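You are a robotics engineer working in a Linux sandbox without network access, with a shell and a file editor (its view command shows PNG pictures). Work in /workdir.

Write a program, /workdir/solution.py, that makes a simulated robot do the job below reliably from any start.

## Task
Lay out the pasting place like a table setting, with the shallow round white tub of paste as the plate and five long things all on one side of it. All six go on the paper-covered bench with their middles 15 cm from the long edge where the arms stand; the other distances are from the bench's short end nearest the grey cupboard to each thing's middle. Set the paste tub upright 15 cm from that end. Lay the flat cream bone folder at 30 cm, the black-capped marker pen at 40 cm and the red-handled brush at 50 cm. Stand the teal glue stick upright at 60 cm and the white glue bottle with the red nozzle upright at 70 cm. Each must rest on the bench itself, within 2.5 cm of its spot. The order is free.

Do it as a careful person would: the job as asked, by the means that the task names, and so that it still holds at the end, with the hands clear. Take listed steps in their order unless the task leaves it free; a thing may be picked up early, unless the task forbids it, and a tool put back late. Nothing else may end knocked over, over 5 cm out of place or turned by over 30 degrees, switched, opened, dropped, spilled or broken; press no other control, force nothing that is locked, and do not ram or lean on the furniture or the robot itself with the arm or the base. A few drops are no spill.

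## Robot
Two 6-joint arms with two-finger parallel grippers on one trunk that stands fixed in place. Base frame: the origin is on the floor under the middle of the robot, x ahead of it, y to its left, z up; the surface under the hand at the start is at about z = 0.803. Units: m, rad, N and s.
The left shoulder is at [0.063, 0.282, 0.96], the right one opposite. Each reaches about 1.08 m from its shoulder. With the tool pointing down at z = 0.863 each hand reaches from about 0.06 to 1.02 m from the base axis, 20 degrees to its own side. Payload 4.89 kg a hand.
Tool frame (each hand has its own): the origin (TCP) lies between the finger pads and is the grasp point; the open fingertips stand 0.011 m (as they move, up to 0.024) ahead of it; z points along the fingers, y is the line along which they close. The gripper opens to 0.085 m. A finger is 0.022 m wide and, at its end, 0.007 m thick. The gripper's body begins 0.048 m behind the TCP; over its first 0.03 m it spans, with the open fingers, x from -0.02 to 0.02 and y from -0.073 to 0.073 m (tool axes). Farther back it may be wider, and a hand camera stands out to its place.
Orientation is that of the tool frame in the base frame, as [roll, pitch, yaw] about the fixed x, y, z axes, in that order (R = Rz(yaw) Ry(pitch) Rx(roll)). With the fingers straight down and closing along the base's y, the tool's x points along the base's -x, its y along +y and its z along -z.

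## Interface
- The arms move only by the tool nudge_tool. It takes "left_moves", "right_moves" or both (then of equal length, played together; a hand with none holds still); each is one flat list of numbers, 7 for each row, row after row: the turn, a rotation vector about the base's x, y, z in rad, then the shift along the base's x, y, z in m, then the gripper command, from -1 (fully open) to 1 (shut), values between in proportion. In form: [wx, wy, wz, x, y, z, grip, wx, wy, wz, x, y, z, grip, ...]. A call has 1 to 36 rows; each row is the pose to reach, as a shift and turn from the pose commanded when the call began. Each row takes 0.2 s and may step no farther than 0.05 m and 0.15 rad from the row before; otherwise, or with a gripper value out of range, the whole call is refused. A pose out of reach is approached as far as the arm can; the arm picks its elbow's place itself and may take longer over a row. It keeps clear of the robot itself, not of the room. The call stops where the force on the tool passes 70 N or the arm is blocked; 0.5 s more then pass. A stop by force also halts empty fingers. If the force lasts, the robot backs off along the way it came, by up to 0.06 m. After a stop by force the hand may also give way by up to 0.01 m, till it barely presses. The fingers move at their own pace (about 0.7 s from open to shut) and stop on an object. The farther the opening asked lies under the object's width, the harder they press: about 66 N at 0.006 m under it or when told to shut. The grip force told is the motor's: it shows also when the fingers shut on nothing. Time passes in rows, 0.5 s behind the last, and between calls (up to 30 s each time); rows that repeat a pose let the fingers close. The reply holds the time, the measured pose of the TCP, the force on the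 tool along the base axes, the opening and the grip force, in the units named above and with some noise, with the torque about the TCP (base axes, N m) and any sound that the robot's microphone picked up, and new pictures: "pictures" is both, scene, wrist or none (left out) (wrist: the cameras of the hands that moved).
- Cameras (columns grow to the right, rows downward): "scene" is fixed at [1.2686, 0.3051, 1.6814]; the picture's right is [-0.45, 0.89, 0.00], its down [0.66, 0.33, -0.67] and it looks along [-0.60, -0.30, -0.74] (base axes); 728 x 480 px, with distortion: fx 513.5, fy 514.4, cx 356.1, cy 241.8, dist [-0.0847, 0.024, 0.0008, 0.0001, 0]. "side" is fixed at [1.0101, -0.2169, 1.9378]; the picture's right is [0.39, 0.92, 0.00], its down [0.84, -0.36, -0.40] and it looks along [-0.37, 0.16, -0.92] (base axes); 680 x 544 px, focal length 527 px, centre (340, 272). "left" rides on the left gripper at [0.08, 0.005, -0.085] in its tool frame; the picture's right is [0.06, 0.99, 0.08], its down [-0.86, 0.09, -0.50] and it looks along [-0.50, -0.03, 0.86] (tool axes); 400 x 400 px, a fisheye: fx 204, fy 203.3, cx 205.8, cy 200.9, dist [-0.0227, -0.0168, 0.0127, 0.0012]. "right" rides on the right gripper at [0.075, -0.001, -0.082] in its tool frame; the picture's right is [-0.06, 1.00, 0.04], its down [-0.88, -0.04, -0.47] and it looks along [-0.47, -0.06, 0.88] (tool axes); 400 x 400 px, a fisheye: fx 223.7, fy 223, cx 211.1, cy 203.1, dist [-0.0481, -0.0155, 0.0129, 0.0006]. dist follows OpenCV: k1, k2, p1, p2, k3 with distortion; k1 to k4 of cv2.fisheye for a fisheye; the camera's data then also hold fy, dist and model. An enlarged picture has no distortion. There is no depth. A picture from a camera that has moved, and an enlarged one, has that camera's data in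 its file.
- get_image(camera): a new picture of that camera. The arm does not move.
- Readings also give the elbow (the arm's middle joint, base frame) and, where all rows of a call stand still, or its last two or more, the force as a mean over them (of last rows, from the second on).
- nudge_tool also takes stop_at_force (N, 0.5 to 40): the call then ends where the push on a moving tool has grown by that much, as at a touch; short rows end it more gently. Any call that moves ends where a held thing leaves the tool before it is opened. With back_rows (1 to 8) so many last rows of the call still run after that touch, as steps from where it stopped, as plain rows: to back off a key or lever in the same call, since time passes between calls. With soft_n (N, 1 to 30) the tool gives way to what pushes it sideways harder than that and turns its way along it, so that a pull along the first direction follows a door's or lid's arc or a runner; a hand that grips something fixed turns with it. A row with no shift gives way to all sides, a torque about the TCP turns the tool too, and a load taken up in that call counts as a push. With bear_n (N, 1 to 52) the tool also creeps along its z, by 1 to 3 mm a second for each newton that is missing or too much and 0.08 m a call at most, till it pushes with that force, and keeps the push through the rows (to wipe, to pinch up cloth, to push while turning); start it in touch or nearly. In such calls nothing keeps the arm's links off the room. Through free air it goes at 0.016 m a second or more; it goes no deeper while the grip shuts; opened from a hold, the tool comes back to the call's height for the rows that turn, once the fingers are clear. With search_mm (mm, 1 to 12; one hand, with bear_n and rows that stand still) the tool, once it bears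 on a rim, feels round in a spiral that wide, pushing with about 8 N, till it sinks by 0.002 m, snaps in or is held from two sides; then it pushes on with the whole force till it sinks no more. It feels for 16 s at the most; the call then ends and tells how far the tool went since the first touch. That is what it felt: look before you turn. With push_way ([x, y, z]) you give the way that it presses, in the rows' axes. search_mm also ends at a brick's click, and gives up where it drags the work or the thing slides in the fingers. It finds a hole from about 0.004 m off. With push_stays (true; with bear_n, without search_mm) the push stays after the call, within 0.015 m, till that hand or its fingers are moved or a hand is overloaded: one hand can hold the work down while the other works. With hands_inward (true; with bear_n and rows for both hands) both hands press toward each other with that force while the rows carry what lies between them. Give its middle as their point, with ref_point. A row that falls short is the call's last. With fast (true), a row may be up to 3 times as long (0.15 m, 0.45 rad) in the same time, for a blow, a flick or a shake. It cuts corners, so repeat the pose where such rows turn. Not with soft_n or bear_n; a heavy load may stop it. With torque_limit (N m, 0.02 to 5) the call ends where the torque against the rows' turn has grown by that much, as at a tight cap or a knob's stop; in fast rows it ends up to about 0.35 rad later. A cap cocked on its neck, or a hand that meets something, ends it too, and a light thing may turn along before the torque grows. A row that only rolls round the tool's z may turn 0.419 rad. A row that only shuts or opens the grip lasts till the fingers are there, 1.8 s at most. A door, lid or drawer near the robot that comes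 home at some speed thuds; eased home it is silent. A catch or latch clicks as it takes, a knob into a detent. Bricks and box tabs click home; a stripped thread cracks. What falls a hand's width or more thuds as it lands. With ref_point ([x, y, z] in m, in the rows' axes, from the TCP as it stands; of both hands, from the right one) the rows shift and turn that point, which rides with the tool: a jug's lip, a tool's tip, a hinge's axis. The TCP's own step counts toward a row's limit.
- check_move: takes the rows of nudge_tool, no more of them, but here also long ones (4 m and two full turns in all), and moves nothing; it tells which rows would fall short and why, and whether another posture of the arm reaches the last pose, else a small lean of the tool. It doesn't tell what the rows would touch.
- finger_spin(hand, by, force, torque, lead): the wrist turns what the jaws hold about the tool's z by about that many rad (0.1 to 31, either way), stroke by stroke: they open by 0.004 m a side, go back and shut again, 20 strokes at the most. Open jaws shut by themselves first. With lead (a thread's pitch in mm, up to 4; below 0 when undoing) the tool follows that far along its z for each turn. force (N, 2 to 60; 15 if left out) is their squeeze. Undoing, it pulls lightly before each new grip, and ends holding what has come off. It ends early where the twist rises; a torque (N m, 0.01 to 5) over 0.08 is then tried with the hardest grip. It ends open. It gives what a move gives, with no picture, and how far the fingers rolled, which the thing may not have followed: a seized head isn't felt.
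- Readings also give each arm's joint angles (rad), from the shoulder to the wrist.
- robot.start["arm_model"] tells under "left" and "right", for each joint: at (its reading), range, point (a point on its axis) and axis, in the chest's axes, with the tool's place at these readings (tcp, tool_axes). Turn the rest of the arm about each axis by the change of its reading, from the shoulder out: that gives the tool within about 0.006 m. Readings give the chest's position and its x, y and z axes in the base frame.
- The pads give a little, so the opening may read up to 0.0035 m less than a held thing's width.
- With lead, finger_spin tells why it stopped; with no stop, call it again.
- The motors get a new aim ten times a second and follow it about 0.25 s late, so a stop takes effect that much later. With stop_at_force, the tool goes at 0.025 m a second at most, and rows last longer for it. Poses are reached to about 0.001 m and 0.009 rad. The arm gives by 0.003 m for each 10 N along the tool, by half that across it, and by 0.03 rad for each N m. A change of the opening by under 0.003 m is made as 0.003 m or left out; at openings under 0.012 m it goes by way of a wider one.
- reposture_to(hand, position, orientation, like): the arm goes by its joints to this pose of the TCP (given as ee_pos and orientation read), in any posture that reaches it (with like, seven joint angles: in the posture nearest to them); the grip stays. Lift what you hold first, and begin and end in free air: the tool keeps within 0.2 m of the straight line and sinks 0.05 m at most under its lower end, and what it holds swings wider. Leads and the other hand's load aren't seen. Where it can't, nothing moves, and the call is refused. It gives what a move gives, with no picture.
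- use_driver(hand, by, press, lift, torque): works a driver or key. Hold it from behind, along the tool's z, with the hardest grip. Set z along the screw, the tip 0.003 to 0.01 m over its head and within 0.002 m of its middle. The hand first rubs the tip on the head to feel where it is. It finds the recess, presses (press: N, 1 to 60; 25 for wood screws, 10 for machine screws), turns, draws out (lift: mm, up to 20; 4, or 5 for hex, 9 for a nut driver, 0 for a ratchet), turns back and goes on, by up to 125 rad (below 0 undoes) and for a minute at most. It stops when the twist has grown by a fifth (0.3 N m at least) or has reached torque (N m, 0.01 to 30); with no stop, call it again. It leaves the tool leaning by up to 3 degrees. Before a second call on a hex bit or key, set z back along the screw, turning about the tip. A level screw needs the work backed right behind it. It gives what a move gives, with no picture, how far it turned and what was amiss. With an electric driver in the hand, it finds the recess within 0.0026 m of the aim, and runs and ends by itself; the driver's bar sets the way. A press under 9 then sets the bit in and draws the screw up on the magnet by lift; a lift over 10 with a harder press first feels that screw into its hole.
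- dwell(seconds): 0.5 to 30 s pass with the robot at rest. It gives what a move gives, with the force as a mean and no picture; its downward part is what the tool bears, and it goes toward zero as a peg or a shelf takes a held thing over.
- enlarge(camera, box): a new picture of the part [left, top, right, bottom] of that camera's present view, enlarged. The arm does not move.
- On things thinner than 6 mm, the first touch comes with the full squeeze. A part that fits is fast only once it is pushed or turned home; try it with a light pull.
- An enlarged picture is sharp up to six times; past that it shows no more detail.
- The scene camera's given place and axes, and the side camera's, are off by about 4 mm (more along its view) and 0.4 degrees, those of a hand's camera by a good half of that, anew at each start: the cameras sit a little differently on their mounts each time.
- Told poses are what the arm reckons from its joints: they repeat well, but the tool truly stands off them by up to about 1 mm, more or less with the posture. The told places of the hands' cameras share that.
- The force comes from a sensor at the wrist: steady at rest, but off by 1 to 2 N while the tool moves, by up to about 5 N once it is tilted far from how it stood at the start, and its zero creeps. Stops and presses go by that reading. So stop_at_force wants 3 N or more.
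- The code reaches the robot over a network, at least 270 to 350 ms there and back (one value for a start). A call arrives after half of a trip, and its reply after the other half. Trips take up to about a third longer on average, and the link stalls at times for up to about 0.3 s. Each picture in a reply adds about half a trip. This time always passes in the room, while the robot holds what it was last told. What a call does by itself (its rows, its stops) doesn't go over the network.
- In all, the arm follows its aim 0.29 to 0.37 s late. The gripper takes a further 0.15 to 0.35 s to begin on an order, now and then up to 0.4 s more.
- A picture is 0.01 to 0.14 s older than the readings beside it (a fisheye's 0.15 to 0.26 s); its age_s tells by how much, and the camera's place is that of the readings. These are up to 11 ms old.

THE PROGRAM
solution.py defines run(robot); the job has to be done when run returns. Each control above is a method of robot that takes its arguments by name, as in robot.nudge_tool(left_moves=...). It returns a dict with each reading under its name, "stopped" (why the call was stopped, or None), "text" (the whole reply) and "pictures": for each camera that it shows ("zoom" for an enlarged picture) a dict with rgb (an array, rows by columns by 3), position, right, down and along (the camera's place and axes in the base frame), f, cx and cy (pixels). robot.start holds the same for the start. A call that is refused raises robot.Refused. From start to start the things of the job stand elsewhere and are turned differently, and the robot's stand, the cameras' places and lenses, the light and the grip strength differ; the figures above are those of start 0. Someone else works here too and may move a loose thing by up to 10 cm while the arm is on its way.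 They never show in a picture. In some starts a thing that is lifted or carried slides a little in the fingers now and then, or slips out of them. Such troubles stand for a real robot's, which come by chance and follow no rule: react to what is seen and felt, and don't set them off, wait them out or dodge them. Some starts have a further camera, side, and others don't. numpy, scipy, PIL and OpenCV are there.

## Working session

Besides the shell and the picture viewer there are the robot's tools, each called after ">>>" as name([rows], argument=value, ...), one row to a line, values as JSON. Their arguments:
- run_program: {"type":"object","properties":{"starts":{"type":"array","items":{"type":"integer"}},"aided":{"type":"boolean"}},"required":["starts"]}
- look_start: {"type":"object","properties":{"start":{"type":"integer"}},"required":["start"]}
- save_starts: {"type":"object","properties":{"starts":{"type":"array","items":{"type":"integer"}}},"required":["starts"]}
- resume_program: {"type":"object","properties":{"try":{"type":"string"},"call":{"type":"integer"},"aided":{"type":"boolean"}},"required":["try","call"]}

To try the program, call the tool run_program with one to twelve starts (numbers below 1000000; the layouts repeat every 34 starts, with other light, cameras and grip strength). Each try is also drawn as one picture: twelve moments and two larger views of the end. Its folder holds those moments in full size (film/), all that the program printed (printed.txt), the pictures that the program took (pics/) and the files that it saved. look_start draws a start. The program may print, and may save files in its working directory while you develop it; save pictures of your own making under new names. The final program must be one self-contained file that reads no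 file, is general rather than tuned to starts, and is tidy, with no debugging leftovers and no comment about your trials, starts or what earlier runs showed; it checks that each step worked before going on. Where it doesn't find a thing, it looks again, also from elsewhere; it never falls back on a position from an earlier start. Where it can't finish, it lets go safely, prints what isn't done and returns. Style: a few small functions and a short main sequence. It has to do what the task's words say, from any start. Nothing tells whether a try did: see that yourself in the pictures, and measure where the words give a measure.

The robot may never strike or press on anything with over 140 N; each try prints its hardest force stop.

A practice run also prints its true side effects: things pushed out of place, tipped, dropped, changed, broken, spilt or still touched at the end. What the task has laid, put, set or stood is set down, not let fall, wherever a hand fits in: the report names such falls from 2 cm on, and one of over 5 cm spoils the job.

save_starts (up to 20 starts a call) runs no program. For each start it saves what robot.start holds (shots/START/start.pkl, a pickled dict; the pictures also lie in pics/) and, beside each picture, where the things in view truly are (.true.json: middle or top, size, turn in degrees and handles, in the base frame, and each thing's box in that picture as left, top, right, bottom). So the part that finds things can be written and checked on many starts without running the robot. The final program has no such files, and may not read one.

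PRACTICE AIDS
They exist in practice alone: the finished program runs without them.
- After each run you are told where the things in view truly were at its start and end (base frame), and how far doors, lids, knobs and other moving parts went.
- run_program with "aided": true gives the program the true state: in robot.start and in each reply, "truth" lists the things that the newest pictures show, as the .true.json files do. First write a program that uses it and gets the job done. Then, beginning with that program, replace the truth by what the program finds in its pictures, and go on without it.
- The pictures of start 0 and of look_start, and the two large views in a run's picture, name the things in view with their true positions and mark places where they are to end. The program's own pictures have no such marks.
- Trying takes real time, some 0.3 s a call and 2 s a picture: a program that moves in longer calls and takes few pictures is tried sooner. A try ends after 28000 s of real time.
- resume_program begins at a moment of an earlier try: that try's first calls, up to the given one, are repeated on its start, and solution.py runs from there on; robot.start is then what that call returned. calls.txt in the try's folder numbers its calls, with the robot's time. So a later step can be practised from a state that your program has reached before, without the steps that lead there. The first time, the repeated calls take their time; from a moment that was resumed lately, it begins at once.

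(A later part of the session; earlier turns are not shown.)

```bash
cd /workdir/src; cat build.sh; wc -l *.py; cat a_head.py b_arm.py c_view.py
```

```text
cd /workdir/src; cat a_head.py b_arm.py c_view.py c_find.py c_site.py d_plan.py e_act.py "$@" > ../solution.py; python -m py_compile ../solution.py && wc -l ../solution.py
  102 a_head.py
  143 b_arm.py
  114 c_find.py
   77 c_site.py
   53 c_truth.py
  158 c_view.py
  168 d_plan.py
  102 e_act.py
   22 z_topple.py
   51 z_trace.py
  990 total
"""Lays out the pasting place: tub, bone folder, pen, brush, glue stick and glue bottle in a row.

The hands survey the bench; then each thing is looked at from close, gripped, carried low,
set down by touch and measured again. A tool pose is [x, y, z, yaw, pitch, roll], the angles
counted from fingers straight down and closing along y. Units are m, rad and N.
"""
import heapq
import itertools
from collections import namedtuple

import cv2
import numpy as np
from scipy.optimize import least_squares
from scipy.spatial import cKDTree
from scipy.spatial.distance import cdist
from scipy.spatial.transform import Rotation

FROM_EDGE = 0.15
FROM_END = {"paste tub": 0.15, "bone folder": 0.30, "marker pen": 0.40,
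            "paste brush": 0.50, "glue stick": 0.60, "glue bottle": 0.70}
TOLERANCE = 0.012            # a thing farther than this from its spot is laid again
ROUGH_BENCH_Z = 0.803        # only the first guess of the height measurement
OPEN = 0.085
TOUCH = 4.0
MOST_ROUNDS = 16
MOST_STEPS = 24

# outline: (place along the long axis, half width); height: as it lies.
Shape = namedtuple("Shape", "outline height")
SHAPES = {
    "paste tub": Shape([(-0.055 * np.cos(a), 0.055 * np.sin(a)) for a in np.linspace(0, np.pi, 13)], 0.04),
    "bone folder": Shape([(-0.07, 0.01), (0.05, 0.011), (0.07, 0.004)], 0.006),
    "marker pen": Shape([(-0.0675, 0.009), (0.0675, 0.01)], 0.018),
    "paste brush": Shape([(-0.11, 0.009), (-0.08, 0.015), (-0.03, 0.01), (0.017, 0.025), (0.11, 0.026)], 0.017),
    "glue stick": Shape([(-0.0485, 0.0125), (0.0485, 0.0125)], 0.025),
    "glue bottle": Shape([(-0.0875, 0.033), (0.02, 0.033), (0.045, 0.014), (0.058, 0.014),
                          (0.061, 0.008), (0.0875, 0.003)], 0.054),
}

# point: where the pads meet the thing, from the bench under its middle; bite: how far the
# fingertips go past that point; roll: the slant of the gripped wall.
Grip = namedtuple("Grip", "point width bite roll", defaults=[0.0])
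LYING_GRIPS = {
    "paste tub": [Grip((0, s * 0.0535, 0.036), 0.005, 0.007, -s * 0.15) for s in (1, -1)],
    "bone folder": [Grip((x, 0, 0.003), 0.021, 0.003) for x in (0, -0.02, 0.02, -0.04, 0.04)],
    "marker pen": [Grip((x, 0, 0.009), 0.017, 0.009) for x in (0, -0.02, 0.035, -0.04)],
    "paste brush": [Grip((-0.033, 0, 0.008), 0.022, 0.008), Grip((0.036, 0, 0.008), 0.051, 0.008),
                    Grip((-0.076, 0, 0.008), 0.03, 0.008)],
    "glue stick": [Grip((x, 0, 0.012), 0.024, 0.011) for x in (0.01, 0.025)],
    "glue bottle": [Grip((x, 0, 0.027), 0.065, 0.012) for x in (-0.005, -0.035)],
}
STANDING_GRIPS = {
    "glue stick": [Grip((0, 0, 0.07), 0.024, 0.016), Grip((0, 0, 0.084), 0.024, 0.011)],
    "glue bottle": [Grip((0, 0, 0.141), 0.028, 0.009)],
}

Thing = namedtuple("Thing", "name xy yaw standing")
Bench = namedtuple("Bench", "corner inward along z")
Plan = namedtuple("Plan", "cost arm thing goal grip opening pick place")


class Trouble(Exception):
    """A step did not go as planned."""


def wrap(angle):
    return (angle + np.pi) % (2 * np.pi) - np.pi


def turned(points, yaw):
    """The points turned about the vertical; coordinates after x and y stay as they are."""
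    out = np.array(points, float)
    out[..., :2] = out[..., :2] @ [[np.cos(yaw), np.sin(yaw)], [-np.sin(yaw), np.cos(yaw)]]
    return out


def lattice(*ranges):
    return np.stack(np.meshgrid(*ranges, indexing="ij"), -1).reshape(-1, len(ranges))


def edge_distance(bench, xy):
    """How far inside the bench's long edge and its end these places lie."""
    return np.minimum((xy - bench.corner) @ bench.inward, (xy - bench.corner) @ bench.along)


def is_round(thing):
    return thing.standing or thing.name == "paste tub"


def body(thing, bench_z):
    """Points that fill the thing."""
    outline, height = SHAPES[thing.name]
    places, halves = np.transpose(outline)
    s, a, b = lattice(np.linspace(places[0], places[-1], 31), np.linspace(-1, 1, 13), [0.4, 1]).T
    half = np.interp(s, places, halves)
    if thing.standing:
        points = np.c_[half * b * np.cos(a * np.pi), half * b * np.sin(a * np.pi), s - places[0]]
    else:
        points = np.c_[s, half * a, height * b]
    return turned(points, thing.yaw) + [*thing.xy, bench_z]


# ---------------------------------------------------------------- the arms

FINGERS_DOWN = Rotation.from_euler("y", np.pi)


def tool_axes(poses):
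    return Rotation.from_euler("ZYX", poses[..., 3:]) * FINGERS_DOWN


def backed_off(pose, distance):
    """The pose drawn back along the fingers."""
    return pose - distance * np.r_[tool_axes(pose).apply([0, 0, 1]), 0, 0, 0]


def at_height(pose, z):
    return np.r_[pose[:2], z, pose[3:]]


def is_near(a, b):
    return np.linalg.norm((a - b)[:3]) < 0.02 and np.abs(a - b)[3:].max() < 0.15


def steps(poses, step):
    """Poses at most one step apart on straight lines through the given ones, without the first."""
    out = []
    for a, b in zip(poses, poses[1:]):
        count = max(np.linalg.norm((b - a)[:3]) / step, np.abs(b - a)[3:].sum() / 0.14)
        out.extend(np.linspace(a, b, int(count) + 2)[1:])
    return np.array(out)


def tip_reach(opening):
    """How far the fingertips stand ahead of the TCP."""
    return np.sqrt(0.057 ** 2 - (opening / 2 - 0.005) ** 2) - 0.032


def hand_balls(opening):
    """Balls (x, y, z, radius) in the tool frame that cover the fingers, the gripper and its camera."""
    y, tip = opening / 2, tip_reach(opening)
    half = [(x, y + 0.0035, tip - 0.0035, 0.0035) for x in (-0.008, 0, 0.008)]
    half += [(x, y + 0.007, tip - back, 0.007) for x in (-0.004, 0.004) for back in (0.012, 0.022, 0.032)]
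    half += [(0, y + 0.016, tip - 0.056, 0.018), (0, y / 2 + 0.034, tip - 0.076, 0.018),
             (0, 0.05, tip - 0.095, 0.018), (0, 0.018, -0.07, 0.022), (0, 0.02, -0.095, 0.025)]
    rest = [(0.08, 0, -0.098, 0.024), (-0.044, 0, -0.1, 0.025)] + [(0, 0, -z, 0.042) for z in (0.13, 0.165, 0.2)]
    return np.vstack([half, np.multiply(half, [1, -1, 1, 1]), rest])


class Arm:
    """One arm: what it can reach, the room it takes, and its moves."""

    UPPER, FORE, OFFSET, WRIST, HAND = 0.425, 0.392, 0.134, 0.1, 0.242

    def __init__(self, robot, name):
        self.robot, self.name = robot, name
        self.base = np.add(robot.start["arm_model"][name]["point"][0], robot.start["chest position"])
        self.side = np.sign(self.base[1])
        self.misses = []     # holds that went wrong
        self.read(robot.start)

    def read(self, reply):
        turn = Rotation.from_euler("xyz", reply[self.name + "_orientation"]) * FINGERS_DOWN.inv()
        self.pose = self.unwound(np.r_[reply[self.name + "_ee_pos"], turn.as_euler("ZYX")])
        self.width = reply[self.name + "_grip_width"]

    def heading(self, points):
        """The direction of the arm's plane when the wrist is at these points."""
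        x, y = (points[..., :2] - self.base[:2]).T
        return np.arctan2(y, x) + self.side * np.arcsin(np.minimum(self.OFFSET / np.hypot(x, y), 1))

    def unwound(self, pose):
        """The same pose with its yaw in the range of the last joint."""
        heading = self.heading(backed_off(pose, self.HAND))
        return np.r_[pose[:3], heading + wrap(pose[3] - heading), pose[4:]]

    def joints(self, poses):
        """For each pose, the corners of the arm from wrist to shoulder, and whether it is in reach."""
        axes = tool_axes(poses).as_matrix()
        wrist = poses[:, :3] - self.HAND * axes[:, :, 2]
        heading = self.heading(wrist)
        across = np.c_[-np.sin(heading), np.cos(heading), 0 * heading]
        outward = np.cross(axes[:, :, 2], across)
        outward /= np.linalg.norm(outward, axis=1, keepdims=True)
        aside = self.side * self.OFFSET * across
        span = wrist - self.WRIST * outward + aside - self.base
        length = np.linalg.norm(span, axis=1, keepdims=True)
        cosine = np.clip((length ** 2 + self.UPPER ** 2 - self.FORE ** 2) / (2 * length * self.UPPER), -1, 1)
        elbow = self.base + self.UPPER / length * (cosine * span + np.sqrt(1 - cosine ** 2) * np.cross(span, across))
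        corners = [wrist, self.base + span - aside, self.base + span, elbow, elbow - aside, self.base - aside]
        in_reach = (length[:, 0] < self.UPPER + self.FORE - 0.012) & (length[:, 0] > 0.2)
        in_reach &= ((axes[:, :, 0] * outward).sum(1) < 0.96) & (np.abs(poses[:, 3] - heading) < 2.85)
        return corners, in_reach

    def balls(self, poses, opening):
        """Centres (pose, ball, xyz) and radii of balls that cover hand and arm."""
        hand = hand_balls(opening)
        centres = poses[:, None, :3] + np.einsum("nij,kj->nki", tool_axes(poses).as_matrix(), hand[:, :3])
        corners, _ = self.joints(poses)
        links = [np.linspace(a, b, n, axis=1) for a, b, n in zip(corners, corners[1:], (3, 3, 9, 3, 9))]
        return np.concatenate([centres, *links], 1), np.r_[hand[:, 3], [0.052] * 15, [0.07] * 12]

    def move(self, poses, opening, step=0.045, feel=False):
        """Goes through the poses. With feel it ends at a touch, and tells whether there was one."""
        rows = steps([self.pose, *poses], step)
        options = {"stop_at_force": TOUCH} if feel else {}
        for part in np.array_split(rows, len(rows) // 22 + 1):
            turns = (tool_axes(part) * tool_axes(self.pose).inv()).as_rotvec()
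            grip = np.full(len(part), np.clip(1 - 2 * opening / OPEN, -1, 1))
            options[self.name + "_moves"] = np.c_[turns, part[:, :3] - self.pose[:3], grip].ravel().tolist()
            try:
                reply = self.robot.nudge_tool(**options)
            except self.robot.Refused as refusal:
                raise Trouble(f"a move was refused ({refusal})") from refusal
            self.read(reply)
            if reply["stopped"] and feel:
                return True
            if reply["stopped"] or np.linalg.norm((self.pose - part[-1])[:3]) > 0.01:
                raise Trouble(f"the {self.name} hand did not arrive ({reply['stopped'] or 'out of reach'})")
        return False

    def set_fingers(self, opening):
        self.move([self.pose, self.pose], opening)

    def raised(self, pose, z):
        """The pose at that height or above, drawn toward the shoulder as far as reach demands."""
        tries = np.tile(at_height(pose, max(z, pose[2])), (30, 1))
        tries[:, :2] += np.linspace(0, 0.3, 30)[:, None] * (self.base[:2] - pose[:2])
        return tries[np.argmax(self.joints(tries)[1])]

    def travel(self, pose):
        """Takes the empty hand to the pose, over everything on the bench."""
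        way = [self.raised(end, ROUGH_BENCH_Z + 0.26) for end in (self.pose, pose)]
        self.move([pose] if is_near(self.pose, pose) else [*way, pose], OPEN)

    def mirrored(self, pose):
        """A pose of the left hand, for this one."""
        return np.multiply(pose, [1, self.side, 1, self.side, 1, self.side])

    def park(self):
        rest = self.mirrored([0.33, 0.55, 1.15, 0.5, 0, 0])
        if not is_near(self.pose, rest):
            self.travel(rest)


# ---------------------------------------------------------------- pictures

def ramp(value, zero, one):
    return np.clip((value - zero) / (one - zero), 0, 1)


def colour_layers(rgb):
    """What each pixel looks like next to the bench's paper, whatever the light and the camera."""
    rgb = cv2.GaussianBlur(rgb.astype(np.float32), (0, 0), 0.6) + 1
    grey = rgb.mean(2)
    r, g, b = np.moveaxis(rgb / np.median(rgb[grey > 0.65 * np.percentile(grey, 97)], axis=0), 2, 0)
    light = np.log((r + g + b) / 3)
    redness, yellowness = (r - g) / (r + g + 0.15), (g - b) / (g + b + 0.15)
    red = ramp(redness, 0.13, 0.33)
    blue = ramp(yellowness, -0.1, -0.16)
    teal = ramp(redness, -0.06, -0.18) * (1 - blue)
    dark = ramp(np.maximum(r, g), 0.68, 0.35) * (1 - red) * (1 - teal)
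    vivid = np.max([red, blue, ramp(yellowness, 0.042, 0.08)], axis=0)
    return {"light": light, "red": red, "teal": teal, "dark": dark,
            "pale": np.maximum(light - vivid, -0.9),
            "foreign": np.max([dark, red, blue, ramp(yellowness - np.maximum(redness, 0), 0.026, 0.046)], axis=0)}


class View:
    """An enlarged picture with its camera, and the pixels that the arms hide."""

    def __init__(self, camera, picture, arms, correction):
        self.camera = camera
        self.told = np.array([picture[key] for key in ("right", "down", "along")]), np.array(picture["position"])
        self.lens = np.array([[picture["f"], 0, picture["cx"] - 0.5], [0, picture["f"], picture["cy"] - 0.5], [0, 0, 1]])
        self.correct(correction)
        self.layers = colour_layers(picture["rgb"])
        height, width = picture["rgb"].shape[:2]
        clear = np.pad(np.ones((height - 2, width - 2), np.uint8), 1)
        rays = self.rays(lattice(range(height), range(width))[:, ::-1]).reshape(height, width, 3)
        lengths = np.linalg.norm(rays, axis=2)
        directions = (rays / lengths[..., None]).astype(np.float32)
        for arm in arms:
            centres, radii = arm.balls(arm.pose[None], arm.width)
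            for centre, radius in zip(centres[0] - self.position, 1.1 * radii + 0.002):
                if np.linalg.norm(centre) > radius + 0.02:
                    clear[directions @ centre.astype(np.float32) > np.sqrt(centre @ centre - radius ** 2)] = 0
        fall = np.maximum(-rays[..., 2], 0)
        detail = picture["f"] * fall ** 1.5 / (self.position[2] - ROUGH_BENCH_Z)
        fade = ramp(cv2.distanceTransform(clear, cv2.DIST_L2, 3), 1, 25)
        self.weight = (fade * (detail / 1000) * (fall / lengths) ** 3).astype(np.float32)

    def correct(self, correction):
        """Turns and shifts the camera on its mount."""
        axes, position = self.told
        self.axes = Rotation.from_rotvec(correction[:3]).as_matrix() @ axes
        self.position = position + correction[3:] @ axes

    def rays(self, pixels):
        return np.c_[pixels, np.ones(len(pixels))] @ np.linalg.inv(self.lens).T @ self.axes

    def on_plane(self, pixels, z):
        rays = self.rays(pixels)
        return self.position[:2] + rays[:, :2] * (z - self.position[2]) / rays[:, 2:]

    def pixels(self, xy, z):
        points = (np.c_[xy, np.full(len(xy), z)] - self.position) @ (self.lens @ self.axes).T
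        return points[:, :2] / points[:, 2:]

    def from_above(self, image, grid, z):
        """The image laid on the level plane at z; rows run along x and columns along y."""
        plane = np.c_[[0, grid.cell, 0], [grid.cell, 0, 0], [*grid.origin, z] - self.position]
        matrix = self.lens @ self.axes @ plane
        rows, columns = np.ogrid[:grid.shape[0], :grid.shape[1]]
        ahead = matrix[2, 0] * columns + matrix[2, 1] * rows + matrix[2, 2] > 0
        return ahead * cv2.warpPerspective(image, matrix, grid.shape[::-1], flags=cv2.INTER_LINEAR | cv2.WARP_INVERSE_MAP)


Grid = namedtuple("Grid", "origin cell shape")


def grid_round(centre, half, cell):
    half = np.broadcast_to(half, 2)
    return Grid(centre - half, cell, tuple(int(round(2 * h / cell)) + 1 for h in half))


def work_area(cell):
    """A grid over all that the hands can reach in front of the robot."""
    return grid_round(np.array([0.7, 0.0]), (0.5, 0.8), cell)


def fused(views, layer, grid, *heights):
    """The layer from above, averaged over the views, and where it is seen at all.

    With two heights only what shows at both is kept: the cross-section of an upright body."""
    total, weights = 0, 0
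    for view in views:
        weight = np.min([view.from_above(view.weight, grid, z) for z in heights], axis=0)
        total += weight * np.min([view.from_above(view.layers[layer], grid, z) for z in heights], axis=0)
        weights += weight
    return total / (weights + 1e-6), weights > 0.005


def paper_matches(a, b, z):
    """Pixels of the same stains of the paper in two views."""
    grid, half, search = work_area(0.002), 14, 12
    textures, usable = [], True
    for view in (a, b):
        light = view.from_above(view.layers["light"], grid, z)
        textures.append(cv2.GaussianBlur(light, (0, 0), 1) - cv2.GaussianBlur(light, (0, 0), 4))
        usable &= view.from_above(view.weight * (view.layers["foreign"] < 0.9), grid, z) > 0.01
    usable = cv2.erode(usable.astype(np.uint8), np.ones((2 * half + 7,) * 2), borderValue=0)
    cells, reach = [], half + search
    for i, j in lattice(*[range(reach, size - reach, half) for size in grid.shape]):
        if usable[i, j]:
            fit = cv2.matchTemplate(textures[1][i - reach:i + reach, j - reach:j + reach],
                                    textures[0][i - half:i + half, j - half:j + half], cv2.TM_CCOEFF_NORMED)
            if fit.max() > 0.7:
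                peak = cv2.moments(np.maximum(fit - fit.max() + 0.15, 0))
                cells.append([i, j, i - search + peak["m01"] / peak["m00"], j - search + peak["m10"] / peak["m00"]])
    places = grid.origin + grid.cell * np.reshape(cells, (-1, 2, 2))
    return a.pixels(places[:, 0], z), b.pixels(places[:, 1], z)


def calibrate(views, z):
    """The bench's height and the cameras' corrections that make the views agree on the paper."""
    cameras = sorted({view.camera for view in views})
    matches = [(a, b, *paper_matches(a, b, z)) for a, b in itertools.combinations(views, 2)]
    spread = np.array([0.005] * 3 + [0.003] * 3)

    def adopt(values):
        corrections = dict(zip(cameras, values[1:].reshape(-1, 6) * spread))
        for view in views:
            view.correct(corrections[view.camera])
        return z + 0.01 * values[0], corrections

    def misfit(values):
        height, _ = adopt(values)
        gaps = [a.on_plane(in_a, height) - b.on_plane(in_b, height) for a, b, in_a, in_b in matches]
        return np.r_[np.vstack(gaps).ravel() / 0.001, 0.5 * values]

    return adopt(least_squares(misfit, np.zeros(1 + 6 * len(cameras)), loss="soft_l1", max_nfev=40).x)


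def find_bench(views, z):
    """The long edge in front of the robot and the short end within its reach, the cupboard's."""
    grid = work_area(0.002)
    light, seen = fused(views, "light", grid, z)
    slope = np.stack(np.gradient(np.clip(light, -1.2, -0.35)), -1)
    edge = (np.linalg.norm(slope, axis=2) > 0.03) & (cv2.erode(seen.astype(np.uint8), np.ones((5, 5))) > 0)
    places, slope = grid.origin + grid.cell * np.argwhere(edge), slope[edge]

    def strongest_step(normal):
        votes, limits = np.histogram(places @ normal, np.arange(-1, 1, 0.001), weights=slope @ normal)
        votes = np.convolve(votes, np.hanning(9), "same")
        return votes.max(), normal, limits[votes.argmax()] + 0.0005

    steps_found = [strongest_step(turned([1, 0], yaw)) for yaw in np.arange(-0.35, 0.35, 0.002)]
    _, inward, to_edge = max(steps_found, key=lambda step: step[0])
    _, along, to_end = strongest_step(turned(inward, -np.pi / 2))
    return Bench(to_edge * inward + to_end * along, inward, along, z)
```

```bash
cd /workdir/src; cat c_find.py c_site.py
```

```text
# ---------------------------------------------------------------- finding things

# A cue is a set of point pairs round a thing's middle: the layer, taken at these heights
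# over the bench and cut off at `floor`, is higher at `high` than at `low` (or differs
# `either_way`) by `contrast` or more.
Cue = namedtuple("Cue", "layer heights high low contrast either_way floor", defaults=[False, -np.inf])


def ring_cue(layer, heights, high_radius, low_radius, contrast=0.15, **options):
    circle = np.array([turned([1, 0], angle) for angle in np.arange(36) * np.pi / 18])
    return Cue(layer, heights, high_radius * circle, low_radius * circle, contrast, **options)


def part_cue(name, start, end, layer, heights, contrast=0.15, high=-0.003, low=0.002, **options):
    """Pairs at two distances from the outline of a lying thing, between two places on its axis."""
    places = np.linspace(start, end, min(15, int((end - start) / 0.006) + 2))
    halves = np.interp(places, *np.transpose(SHAPES[name].outline))
    points = [(s, side * half, 0, side) for s, half in zip(places[1:-1], halves[1:-1]) for side in (1, -1)]
    points += [(places[i], across * halves[i], way, 0) for i, way in ((0, -1), (-1, 1)) for across in (-0.5, 0, 0.5)]
    edge, normal = np.hsplit(np.array(points), 2)
    return Cue(layer, heights, edge + high * normal, edge + low * normal, contrast, **options)


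LYING_CUES = {
    "paste tub": [ring_cue("light", [0.026], 0.034, 0.05, 0.06), ring_cue("light", [0.04], 0.054, 0.05, 0.02),
                  ring_cue("light", [0.04], 0.053, 0.0565, 0.04, either_way=True)],
    "bone folder": [part_cue("bone folder", -0.07, 0.07, "pale", [0.003], 0.055, high=-0.004, low=0.0015, floor=-0.35),
                    part_cue("bone folder", -0.07, 0.07, "light", [0.003], 0.025, high=0.009, low=0.0015)],
    "marker pen": [part_cue("marker pen", 0.018, 0.0675, "dark", [0.009]),
                   part_cue("marker pen", -0.0675, -0.059, "dark", [0.009]),
                   part_cue("marker pen", -0.059, 0.018, "pale", [0.012], 0.06)],
    "paste brush": [part_cue("paste brush", -0.11, 0.017, "red", [0.005, 0.012]),
                    part_cue("paste brush", 0.054, 0.11, "dark", [0.004, 0.013])],
    "glue stick": [part_cue("glue stick", 0.012, 0.0485, "teal", [0.009, 0.016]),
                   part_cue("glue stick", -0.0485, 0.012, "pale", [0.015], 0.06)],
    "glue bottle": [part_cue("glue bottle", 0.045, 0.0875, "red", [0.025]),
                    part_cue("glue bottle", -0.0875, 0.03, "pale", [0.025], 0.08, high=-0.017, low=0.004, either_way=True)],
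}
STANDING_CUES = {
    "glue stick": [ring_cue("teal", [0.062, 0.094], 0.009, 0.015)],
    "glue bottle": [ring_cue("red", [0.134, 0.148], 0.011, 0.017)],
}


def cue_scores(cues, layers, cell, yaw, border):
    """How well the cues fit (up to 1) with the thing's middle at each cell inside the border."""
    rows, columns = np.subtract(layers[0].shape, 2 * border)
    product = 1
    for cue, layer in zip(cues, layers):
        total = 0
        for i, j, k, m in np.rint(np.c_[turned(cue.high, yaw), turned(cue.low, yaw)] / cell).astype(int) + border:
            step = layer[i:i + rows, j:j + columns] - layer[k:k + rows, m:m + columns]
            total += cv2.patchNaNs((np.abs(step) if cue.either_way else step) / (np.abs(step) + cue.contrast))
        product *= np.maximum(total / len(cue.high), 0.05)
    return cv2.GaussianBlur(product ** (1 / len(cues)), (0, 0), 0.0008 / cell)


def sweep(cues, views, bench_z, grid, yaws):
    """The best few separate fits over the grid's places and the yaws, as (score, xy, yaw)."""
    border = int(max(np.linalg.norm([cue.high, cue.low], axis=2).max() for cue in cues) / grid.cell) + 2
    wide = Grid(grid.origin - border * grid.cell, grid.cell, tuple(size + 2 * border for size in grid.shape))
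    layers = []
    for cue in cues:
        layer, seen = fused(views, cue.layer, wide, *np.add(cue.heights, bench_z))
        layers.append(np.where(seen, np.maximum(cv2.GaussianBlur(layer, (0, 0), 0.7), cue.floor), np.nan))
    scores = np.array([cue_scores(cues, layers, grid.cell, yaw, border) for yaw in yaws])
    best = scores.max(0)
    peaks = np.argwhere(best == cv2.dilate(best, np.ones((15, 15))))
    peaks = peaks[np.argsort(-best[tuple(peaks.T)])[:3]]
    return [(best[i, j], grid.origin + grid.cell * np.array([i, j]), yaws[scores[:, i, j].argmax()]) for i, j in peaks]


def sighting(name, views, bench_z, grid):
    """Where on the grid the thing most likely is, as (score, thing).

    From one side a lying thing can pass for a standing one, so standing has to win clearly."""
    found = []
    for standing, cues in enumerate([LYING_CUES[name], STANDING_CUES.get(name)]):
        if cues:
            is_long = not is_round(Thing(name, None, 0, standing))
            coarse, fine = (np.radians(range(0, 360, 4)), np.radians(np.r_[-4:5, 176:185])) if is_long else np.zeros((2, 1))
            for _, xy, yaw in sweep(cues, views, bench_z, grid, coarse):
                score, xy, yaw = sweep(cues, views, bench_z, grid_round(xy, 0.025, 0.0008), yaw + fine)[0]
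                found.append((score, Thing(name, xy, yaw, bool(standing))))
    return max(found, key=lambda pair: pair[0] - 0.12 * pair[1].standing)


def background(view, bench):
    """The pixels that show the bare bench or the dark floor beside it."""
    height, width = view.weight.shape
    places = view.on_plane(lattice(range(height), range(width))[:, ::-1], bench.z)
    floor = view.layers["dark"] * (edge_distance(bench, places).reshape(height, width) < 0.005)
    return np.maximum(1 - view.layers["foreign"], floor) * (view.weight > 0)


def find_clutter(views, bench, things):
    """Points round all else on the bench: over what looks foreign, up to where a view sees past it."""
    grid, disc = work_area(0.004), cv2.getStructuringElement(cv2.MORPH_ELLIPSE, (11, 11))
    places = grid.origin + grid.cell * np.stack(np.indices(grid.shape), -1)
    solid = (fused(views, "foreign", grid, bench.z + 0.01)[0] > 0.6) & (edge_distance(bench, places) > 0.01)
    for thing in things:
        solid &= np.isinf(cKDTree(body(thing, 0)[:, :2]).query(places, distance_upper_bound=0.01)[0])
    solid = cv2.morphologyEx(cv2.medianBlur(solid.astype(np.uint8), 3), cv2.MORPH_CLOSE, disc)
    backgrounds = [background(view, bench) for view in views]
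    points = []
    for z in bench.z + np.arange(0.01, 0.2, 0.006):
        below = solid.copy()
        for view, free in zip(views, backgrounds):
            solid &= cv2.morphologyEx(cv2.erode(view.from_above(free, grid, z), None), cv2.MORPH_OPEN, disc) < 0.7
        skin = below > cv2.erode(solid, None)
        points.append(np.c_[places[skin], np.full(skin.sum(), z)])
    return np.vstack(points)


# ---------------------------------------------------------------- what is where

FOUND = 0.55                 # the least score of a true sighting
WRIST_BOX = [70, 45, 330, 305]
# Poses of the left hand, mirrored for the right. The second tour is for things that the first missed.
TOURS = [[(0.55, 0.45, 1.12, 0.6, 0.1, 0), (0.78, 0.42, 1.1, 0, -0.3, 0),
          (0.76, 0.13, 1.08, -0.3, -0.35, 0), (0.52, 0.12, 1.1, -1.2, 0.15, 0)],
         [(0.66, 0.62, 1.1, 0.5, -0.4, 0), (0.86, 0.28, 1.07, 0, -0.55, 0),
          (0.8, 0.0, 1.07, -0.3, -0.5, 0), (0.44, 0.28, 1.1, -0.6, -0.1, 0)]]


class Site:
    """The arms, and what is known of the bench and the things on it."""

    def __init__(self, robot):
        self.robot = robot
        self.arms = [Arm(robot, name) for name in ("left", "right")]
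        self.fixed_cameras = [camera for camera in ("scene", "side") if camera in robot.start["pictures"]]
        self.corrections, self.bench, self.things, self.clutter = {}, None, {}, None
        self.moved = []

    def view(self, camera):
        box = WRIST_BOX
        if camera in self.fixed_cameras:
            height, width = self.robot.start["pictures"][camera]["rgb"].shape[:2]
            box = [0, 0, width, height]
        picture = self.robot.enlarge(camera=camera, box=box)["pictures"]["zoom"]
        return View(camera, picture, self.arms, self.corrections.get(camera, np.zeros(6)))

    def park(self, but=None):
        for arm in self.arms:
            if arm is not but:
                arm.park()

    def tour(self, poses):
        """Views from both hands at these poses, then from the fixed cameras with the arms aside."""
        views = []
        for arm, pose in itertools.product(self.arms, poses):
            self.park(but=arm)
            arm.travel(arm.mirrored(pose))
            views.append(self.view(arm.name))
        self.park()
        return views + [self.view(camera) for camera in self.fixed_cameras]

    def survey(self):
        """Finds everything afresh."""
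        views = []
        for poses in TOURS:
            views += self.tour(poses)
            if self.bench is None:
                z, self.corrections = calibrate(views, ROUGH_BENCH_Z)
                self.bench = find_bench(views, z)
            sightings = [sighting(name, views, self.bench.z, work_area(0.0025)) for name in FROM_END]
            self.things = {thing.name: thing for score, thing in sightings if score > FOUND}
            if len(self.things) == len(FROM_END):
                break
        self.clutter = find_clutter(views, self.bench, self.things.values())

    def look(self, arm):
        """Looks for each thing round its last place, with the hand as it stands; tells which were seen."""
        views = [self.view(camera) for camera in [*self.fixed_cameras, arm.name]]
        seen = {}
        for name, old in self.things.items():
            score, new = sighting(name, views, self.bench.z, grid_round(old.xy, 0.12, 0.0025))
            if score > FOUND and new.standing == old.standing:
                seen[name] = new
        self.things.update(seen)
        return seen

    def misplaced(self):
        return [thing for thing in self.things.values() if not is_at(thing, goal_of(thing.name, self.bench))]

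    def obstacles(self, but=None):
        bodies = [body(thing, self.bench.z) for name, thing in self.things.items() if name != but]
        return cKDTree(np.vstack([self.clutter, *bodies]), balanced_tree=False)
```

```bash
cd /workdir/src; cat d_plan.py e_act.py z_trace.py z_topple.py
```

```text
# ---------------------------------------------------------------- planning

HOVER = 0.1                  # the hand looks at a thing from this far back
ROOMY = 0.012                # more clearance than this is no better
# How high a thing is carried and how far it keeps from others, in order of preference.
CARRYING = [(0.015, 0.02), (0.035, 0.015), (0.04, 0.01), (0.07, 0.015), (0.12, 0.015), (0.2, 0.01)]


def spot(bench, from_edge, from_end):
    return bench.corner + from_edge * bench.inward + from_end * bench.along


def goal_of(name, bench):
    """The thing as it is to rest: on its spot, square to the edge."""
    return Thing(name, spot(bench, FROM_EDGE, FROM_END[name]), np.arctan2(*bench.inward[::-1]), name in STANDING_GRIPS)


def is_at(thing, goal):
    square = is_round(goal) or abs(np.sin(thing.yaw - goal.yaw)) < 0.25
    return np.linalg.norm(thing.xy - goal.xy) < TOLERANCE and thing.standing == goal.standing and square


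def clearances(arm, poses, opening, obstacles, bench_z):
    """For each pose, the gap between the arm and the obstacles or the bench; -1 if it is out of reach."""
    centres, radii = arm.balls(poses, opening)
    over_bench = np.where(radii > 0.01, centres[..., 2] - bench_z, np.inf)
    gaps = np.minimum(obstacles.query(centres, distance_upper_bound=0.09)[0], over_bench) - radii
    return np.where(arm.joints(poses)[1], gaps.min(1), -1)


def fingertip_height(pose, opening):
    """The height of the fingertips' lowest corner."""
    x, y, z = tool_axes(pose).as_matrix()[2]
    return pose[2] + z * tip_reach(opening) - 0.011 * abs(x) - (opening / 2 + 0.007) * abs(y)


def holds(thing, goal):
    """Ways to hold the thing, as (cost, grip, yaws at the pick, pose at the pick, pose at the goal).

    The poses have no yaw and count from the bench under the thing's middle."""
    grips = (STANDING_GRIPS if thing.standing else LYING_GRIPS)[thing.name]
    toppled = goal.standing and not thing.standing
    pitches = [0] if thing.name == "paste tub" else [0.6, 0.8, 0.95] if toppled else [0, 0.2, -0.2, 0.35, -0.35, 0.5, -0.5, 0.7, -0.7]
    rolls = [0, 0.17, -0.17, 0.33, -0.33] if thing.name == "marker pen" else [0]
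    ways = [1] if is_round(thing) else [1, -1]
    for (rank, grip), way, pitch, roll in itertools.product(enumerate(grips), ways, pitches, rolls):
        pick = np.r_[np.multiply(grip.point, [way, 1, 1]), 0, way * pitch, grip.roll + roll]
        pick = backed_off(pick, tip_reach(grip.width) - grip.bite)
        pick = backed_off(pick, max(0, 0.001 - fingertip_height(pick, grip.width)) / np.cos(pitch))
        place = pick
        if toppled:
            outline, height = SHAPES[thing.name]
            place = np.r_[way * (height / 2 - pick[2]), 0, way * pick[0] - outline[0][0], 0, way * (pitch - np.pi / 2), 0]
        yaws = np.arange(24) * np.pi / 12 if is_round(thing) else [thing.yaw + (way < 0) * np.pi]
        yield 0.15 * rank + 1.5 * abs(pitch) + 4 * abs(roll), grip, yaws, pick, place


def best_yaw(arm, local, xy, yaws, like, opening, obstacles, bench_z):
    """The roomiest way down to a hold at xy, with little turning from the yaw `like`: (cost, pose)."""
    best = np.inf, None
    poses = [arm.unwound(turned(local, yaw) + [*xy, bench_z, yaw, 0, 0]) for yaw in yaws]
    efforts = [0.1 * abs(pose[3] - like) + 0.1 * abs(pose[3] - arm.heading(pose))
               + sum(is_near(pose, miss) for miss in arm.misses) for pose in poses]
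    for effort, pose in sorted(zip(efforts, poses), key=lambda pair: pair[0]):
        if effort >= best[0]:
            break
        gap = clearances(arm, np.linspace(pose, backed_off(pose, HOVER), 7), opening, obstacles, bench_z).min()
        cost = effort + 6 * max(0, 1 - gap / ROOMY) ** 2
        if gap > 0 and cost < best[0]:
            best = cost, pose
    return best


def plan_move(site, thing, goal):
    """The best plan that takes the thing to the goal, or None."""
    obstacles, z = site.obstacles(thing.name), site.bench.z
    gap = obstacles.query(body(goal, z))[0].min()
    if gap < 0.008:
        return None
    best = None
    for cost, grip, yaws, at_pick, at_goal in sorted(holds(thing, goal), key=lambda hold: hold[0]):
        for arm, (extra, play) in itertools.product(site.arms, [(0, 0.03), (0.3, 0.016)]):
            total = cost + extra + 60 * max(0, 0.045 - gap) + np.linalg.norm(thing.xy - arm.base[:2])
            if best and total >= best.cost:
                continue
            opening = min(OPEN, grip.width + play * (0.6 if at_pick[5] else 1))
            pick_cost, pick = best_yaw(arm, at_pick, thing.xy, yaws, arm.pose[3], opening, obstacles, z)
            if pick is None:
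                continue
            ends = goal.yaw + np.arange(0, 2 * np.pi, np.pi / 12 if is_round(goal) else np.pi)
            place_cost, place = best_yaw(arm, at_goal, goal.xy, ends, pick[3], opening, obstacles, z)
            total += pick_cost + place_cost + 0.8 * (not is_near(arm.pose, backed_off(pick, HOVER)))
            if place is not None and (not best or total < best.cost):
                best = Plan(total, arm, thing, goal, grip, opening, pick, place)
    return best


def shortest_way(stops, is_free):
    """The shortest chain of free straight moves from the first stop to the last, or None."""
    distances = cdist(*[stops * [1, 1, 1, 0.04, 0.04, 0.04]] * 2)
    last, reached, queue = len(stops) - 1, set(), [(0, 0, [0, 0])]
    while queue:
        _, length, way = heapq.heappop(queue)
        here = way[-1]
        if here in reached or not is_free(steps(stops[way[-2:]], 0.012)).all():
            continue
        if here == last:
            return stops[way[1:]]
        reached.add(here)
        for there, distance in enumerate(distances[here]):
            if distance < 0.14 or here == 0 or there == last:
                heapq.heappush(queue, (length + distance + distances[there, last], length + distance + 0.01, way + [there]))
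    return None


def plan_route(site, plan):
    """The lowest way from pick to place that keeps thing and arm off everything else."""
    arm, obstacles, z = plan.arm, site.obstacles(plan.thing.name), site.bench.z
    load = tool_axes(plan.pick).inv().apply(body(plan.thing, z)[::5] - plan.pick[:3])

    def gaps(poses):
        carried = poses[:, None, :3] + np.einsum("nij,kj->nki", tool_axes(poses).as_matrix(), load)
        return np.minimum(clearances(arm, poses, plan.grip.width, obstacles, z),
                          obstacles.query(carried, distance_upper_bound=0.03)[0].min(1))

    for lift, margin in CARRYING:
        ends = np.array([arm.raised(end, max(plan.pick[2], plan.place[2]) + lift) for end in (plan.pick, plan.place)])
        end_gaps = np.maximum(0.8 * gaps(ends), 0)

        def is_free(poses):
            return gaps(poses) > np.minimum(margin, (end_gaps + 0.1 * cdist(poses[:, :2], ends[:, :2])).min(1))

        places = lattice(*[np.arange(min(pair) - 0.21, max(pair) + 0.22, 0.06) for pair in ends[:, :2].T])
        places = places[edge_distance(site.bench, places) > 0.06]
        vias = np.array([[*xy, *turn[2:]] for xy in places for turn in np.linspace(*ends, 3)])
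        route = shortest_way(np.vstack([ends[0], vias[is_free(vias)], ends[1]]), is_free)
        if route is not None:
            return route
    raise Trouble(f"there is no free way for the {plan.thing.name}")


def plans_making_room(site, stuck):
    """Tries at putting aside what is nearest to a stuck thing or its spot, or that thing itself."""
    bench, obstacles = site.bench, site.obstacles()
    ends = cKDTree(np.vstack([body(stuck, bench.z), body(goal_of(stuck.name, bench), bench.z)]))
    gaps = {name: ends.query(body(thing, bench.z))[0].min() for name, thing in site.things.items()}
    gaps[stuck.name] = 0.02
    near = [name for name in gaps if gaps[name] < 0.07]
    for name in sorted(near, key=lambda name: gaps[name] + 0.03 * site.moved.count(name)):
        thing, goal = site.things[name], goal_of(name, bench)
        for standing in (goal.standing, thing.standing):
            asides = [Thing(name, spot(bench, *at), goal.yaw + np.pi / 2, standing)
                      for at in lattice([0.28, 0.34, 0.4], np.arange(0.15, 0.7, 0.05))]
            for aside in sorted(asides, key=lambda aside: -obstacles.query(body(aside, bench.z))[0].min())[:3]:
                yield plan_move(site, thing, aside)


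def next_plan(site):
    """The easiest of the moves still to be made. Low things go before tall ones, and those put aside go last."""
    plans = [plan_move(site, thing, goal_of(thing.name, site.bench)) for thing in site.misplaced()]
    plans = sorted(filter(None, plans),
                   key=lambda plan: plan.cost + 3 * FROM_END[plan.thing.name] + 5 * site.moved.count(plan.thing.name))
    for plan in itertools.chain(plans, *(plans_making_room(site, thing) for thing in site.misplaced())):
        if plan:
            return plan
    raise Trouble("the hands cannot get at what is left")


# ---------------------------------------------------------------- handling

def is_held(plan):
    return 0.3 * plan.grip.width < plan.arm.width < plan.grip.width + 0.008


def reach_round(site, plan):
    """Brings the open fingers down round the thing and makes sure that it is still there."""
    arm, name = plan.arm, plan.thing.name
    spare = fingertip_height(plan.pick, plan.opening) - site.bench.z
    arm.move([backed_off(plan.pick, HOVER)] * 3, plan.opening)
    if arm.move([backed_off(plan.pick, max(0, 0.006 - spare))], plan.opening, feel=True):
        raise Trouble(f"something is in the way of the {name}")
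    site.look(arm)
    if not is_at(site.things[name], plan.thing):
        raise Trouble(f"the {name} has moved")


def pinch(plan, bench_z):
    """Shuts the fingers on the thing. Next to the bench the fingertips feel for the bench first."""
    arm, opening = plan.arm, plan.opening
    if fingertip_height(plan.pick, plan.grip.width) - bench_z < 0.002:
        spare = fingertip_height(plan.pick, opening) - bench_z
        arm.move([backed_off(plan.pick, -spare - 0.008)], opening, step=0.001, feel=True)
        growth = fingertip_height(arm.pose, opening) - fingertip_height(arm.pose, plan.grip.width)
        arm.move([at_height(arm.pose, arm.pose[2] + max(0, growth) + 0.0007)], opening)
    arm.set_fingers(0)
    if not is_held(plan):
        raise Trouble(f"the fingers did not take the {plan.thing.name}")


def set_down(plan, place):
    """Lowers the thing till it is borne."""
    arm, z = plan.arm, place[2]
    if not is_held(plan):
        raise Trouble(f"the {plan.thing.name} slipped out of the fingers")
    borne = arm.pose[2] > z + 0.02 and arm.move([at_height(place, z + 0.02)], 0, step=0.004, feel=True)
    if not (borne or arm.move([at_height(place, z - 0.01)], 0, step=0.0015, feel=True)):
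        raise Trouble(f"the {plan.thing.name} did not meet the bench")


def carry(plan, route):
    """Takes the held thing to its place; if the hand is stopped on the way, it is set down there."""
    try:
        plan.arm.move(route, 0, step=0.02)
    except Trouble:
        set_down(plan, at_height(plan.arm.pose, min(plan.pick[2], plan.place[2])))
        raise
    set_down(plan, plan.place)


def let_go(arm, opening):
    arm.set_fingers(opening)
    clear = backed_off(arm.pose, HOVER)
    arm.move([arm.raised(clear, clear[2])], opening, step=0.02)
    arm.set_fingers(OPEN)


def move_thing(site, plan):
    try:
        reach_round(site, plan)
        route = plan_route(site, plan)
        pinch(plan, site.bench.z)
        carry(plan, route)
        site.things[plan.thing.name] = plan.goal
        site.moved.append(plan.thing.name)
    except Trouble:
        plan.arm.misses.append(plan.pick)
        raise
    finally:
        let_go(plan.arm, plan.opening)


def lay_out(site):
    """Goes over each misplaced thing, measures it from there, moves it and measures it again."""
    for _ in range(MOST_STEPS):
        if not site.misplaced():
            return
        plan = next_plan(site)
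        hover = backed_off(plan.pick, HOVER)
        if is_near(plan.arm.pose, hover):
            move_thing(site, plan)
        else:
            site.park(but=plan.arm)
            plan.arm.travel(hover)
        if plan.thing.name not in site.look(plan.arm):
            raise Trouble(f"the {plan.thing.name} is not seen where it should be")


def run(robot):
    site = Site(robot)
    for rounds_left in reversed(range(MOST_ROUNDS)):
        try:
            site.survey()
            if not (site.misplaced() and rounds_left):
                break
            lay_out(site)
        except Trouble as trouble:
            print(f"Looking again: {trouble}.")
    undone = [f"{thing.name} (not in its place)" for thing in site.misplaced()]
    undone += [f"{name} (not found)" for name in FROM_END if name not in site.things]
    print("Not done: " + ", ".join(undone) if undone else "All six things are in place.")


import time as _time, pickle as _pk
np.set_printoptions(precision=3,suppress=True,linewidth=200)
_LOG=[]; _SHOTS=[]; _TRUTH={}; _SC=[]
def _wrap(owner,name,after):
    f=owner[name] if isinstance(owner,dict) else getattr(owner,name)
    def g(*a,**k):
        t=_time.process_time(); r=f(*a,**k); after(r,_time.process_time()-t,*a); return r
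    owner.__setitem__(name,g) if isinstance(owner,dict) else setattr(owner,name,g)
_G=globals()
def _plan(p,t,site):
    _G['_CUR']=p.thing.name
    print('PLAN' if is_near(p.arm.pose,backed_off(p.pick,HOVER)) else 'goto',p.thing.name,p.arm.name,'cost %.2f'%p.cost,'grip',p.grip.point,'open %.3f'%p.opening,p.pick,p.place,'cpu %.1f'%t)
_wrap(_G,'next_plan',_plan)
_wrap(_G,'plan_route',lambda r,t,site,plan: print('  lift %.3f'%(r[1][2]-plan.pick[2]),'legs',len(r)-1,'cpu %.1f'%t,end=' '))
_wrap(_G,'pinch',lambda r,t,plan,z: print('pick dz %.4f w %.4f'%(plan.arm.pose[2]-plan.pick[2],plan.arm.width),end=' '))
_wrap(_G,'set_down',lambda r,t,plan,place: print('set dz %.4f w %.4f'%(plan.arm.pose[2]-place[2],plan.arm.width)))
_wrap(_G,'sighting',lambda r,t,*a: _SC.append(r))
def _view(r,t,self,camera,picture,arms,correction):
    p=dict(picture); p['rgb']=cv2.imencode('.png',p['rgb'])[1]; _SHOTS.append((camera,p,[(a.pose,a.width) for a in arms]))
_wrap(View,'__init__',_view)
def _seen(kind,t,site):
    def one(s,th):
        e=' e%.0f'%(1000*np.linalg.norm(th.xy-_TRUTH[th.name]['centre'][:2])) if th.name in _TRUTH else '(%.3f,%.3f)'%tuple(th.xy)
        return '%s%s %.2f%s'%(th.name.split()[1],'_LYING'*(th.name in STANDING_CUES and not th.standing),s,e)
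    print('   ',kind,'|',' | '.join(one(*x) for x in _SC),'cpu %.1f'%t,'call',_G['_N'])
    _LOG.append((kind,list(_SHOTS),dict(_TRUTH))); _SHOTS.clear(); _SC.clear()
_wrap(Site,'survey',lambda r,t,site:_seen('survey',t,site))
_wrap(Site,'look',lambda r,t,site,arm,*a:_seen(('near ' if arm.width<.083 else '')+_CUR,t,site))
_N=0
class _Spy:
    def __init__(self,robot): self.r=robot
    def __getattr__(self,k):
        v=getattr(self.r,k)
        if k not in('enlarge','nudge_tool'): return v
        def g(**kw):
            r=v(**kw); _G['_N']+=1
            for t in r.get('truth') or []: _TRUTH[t['name']]=t
            if r['stopped'] and 'stop_at_force' not in kw: print('STOP',_N,r['stopped'])
            return r
        return g
_run=run
def run(robot):
    import io,contextlib
    t=_time.time(); buf=io.StringIO()
    try:
        with contextlib.redirect_stdout(buf): _run(_Spy(robot))
    finally:
        open('trace.txt','w').write(buf.getvalue()); _pk.dump(_LOG,open('log.pkl','wb'))
        print('real %.0f s'%(_time.time()-t),buf.getvalue().splitlines()[-1:])


_real=_run
_mis=Site.misplaced
Site.misplaced=lambda self:[t for t in _mis(self) if 'glue' in t.name]
def _run(robot):
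    site=Site(robot); site.survey(); rng=np.random.default_rng(int(site.bench.z*1e6)); _G['Site']=lambda robot: site
    for k in range(3): _topple(robot,site,rng)
def _topple(robot,site,rng):
    site.moved.clear()
    for name,h,L in (("glue stick",.08,.06),("glue bottle",.14,.11)):
        t=site.things[name]; arm=site.arms[1]; z=site.bench.z; O=site.obstacles(name)
        if not t.standing: continue
        def room(a):
            d=turned([1,0],a); B=body(Thing(name,t.xy+L*d,a,False),z)
            return min(.03,O.query(B)[0].min(),edge_distance(site.bench,B[:,:2]).min()-.01,clearances(arm,np.array([[*(t.xy+k*d),z+h+.015,0,0,0] for k in(-.045,0,.05)]),0,O,z).min())+.005*rng.random()
        a=max(np.arange(0,6.28,.2),key=room); d=turned([1,0],a); p=np.r_[t.xy-.045*d,z+h+.015,0,0,0]; q=np.r_[t.xy+.05*d,p[2:]]
        arm.travel(at_height(p,z+.24)); arm.set_fingers(0); arm.move([p],0); arm.move([q],0,step=.005); arm.move([at_height(q,z+.24)],0)
        site.things[name]=Thing(name,t.xy+L*d,a,False)
    robot.start={**robot.start,**robot.dwell(seconds=3),'pictures':robot.start['pictures']}
    print('TOPPLED',_N)
    _real(robot)
```

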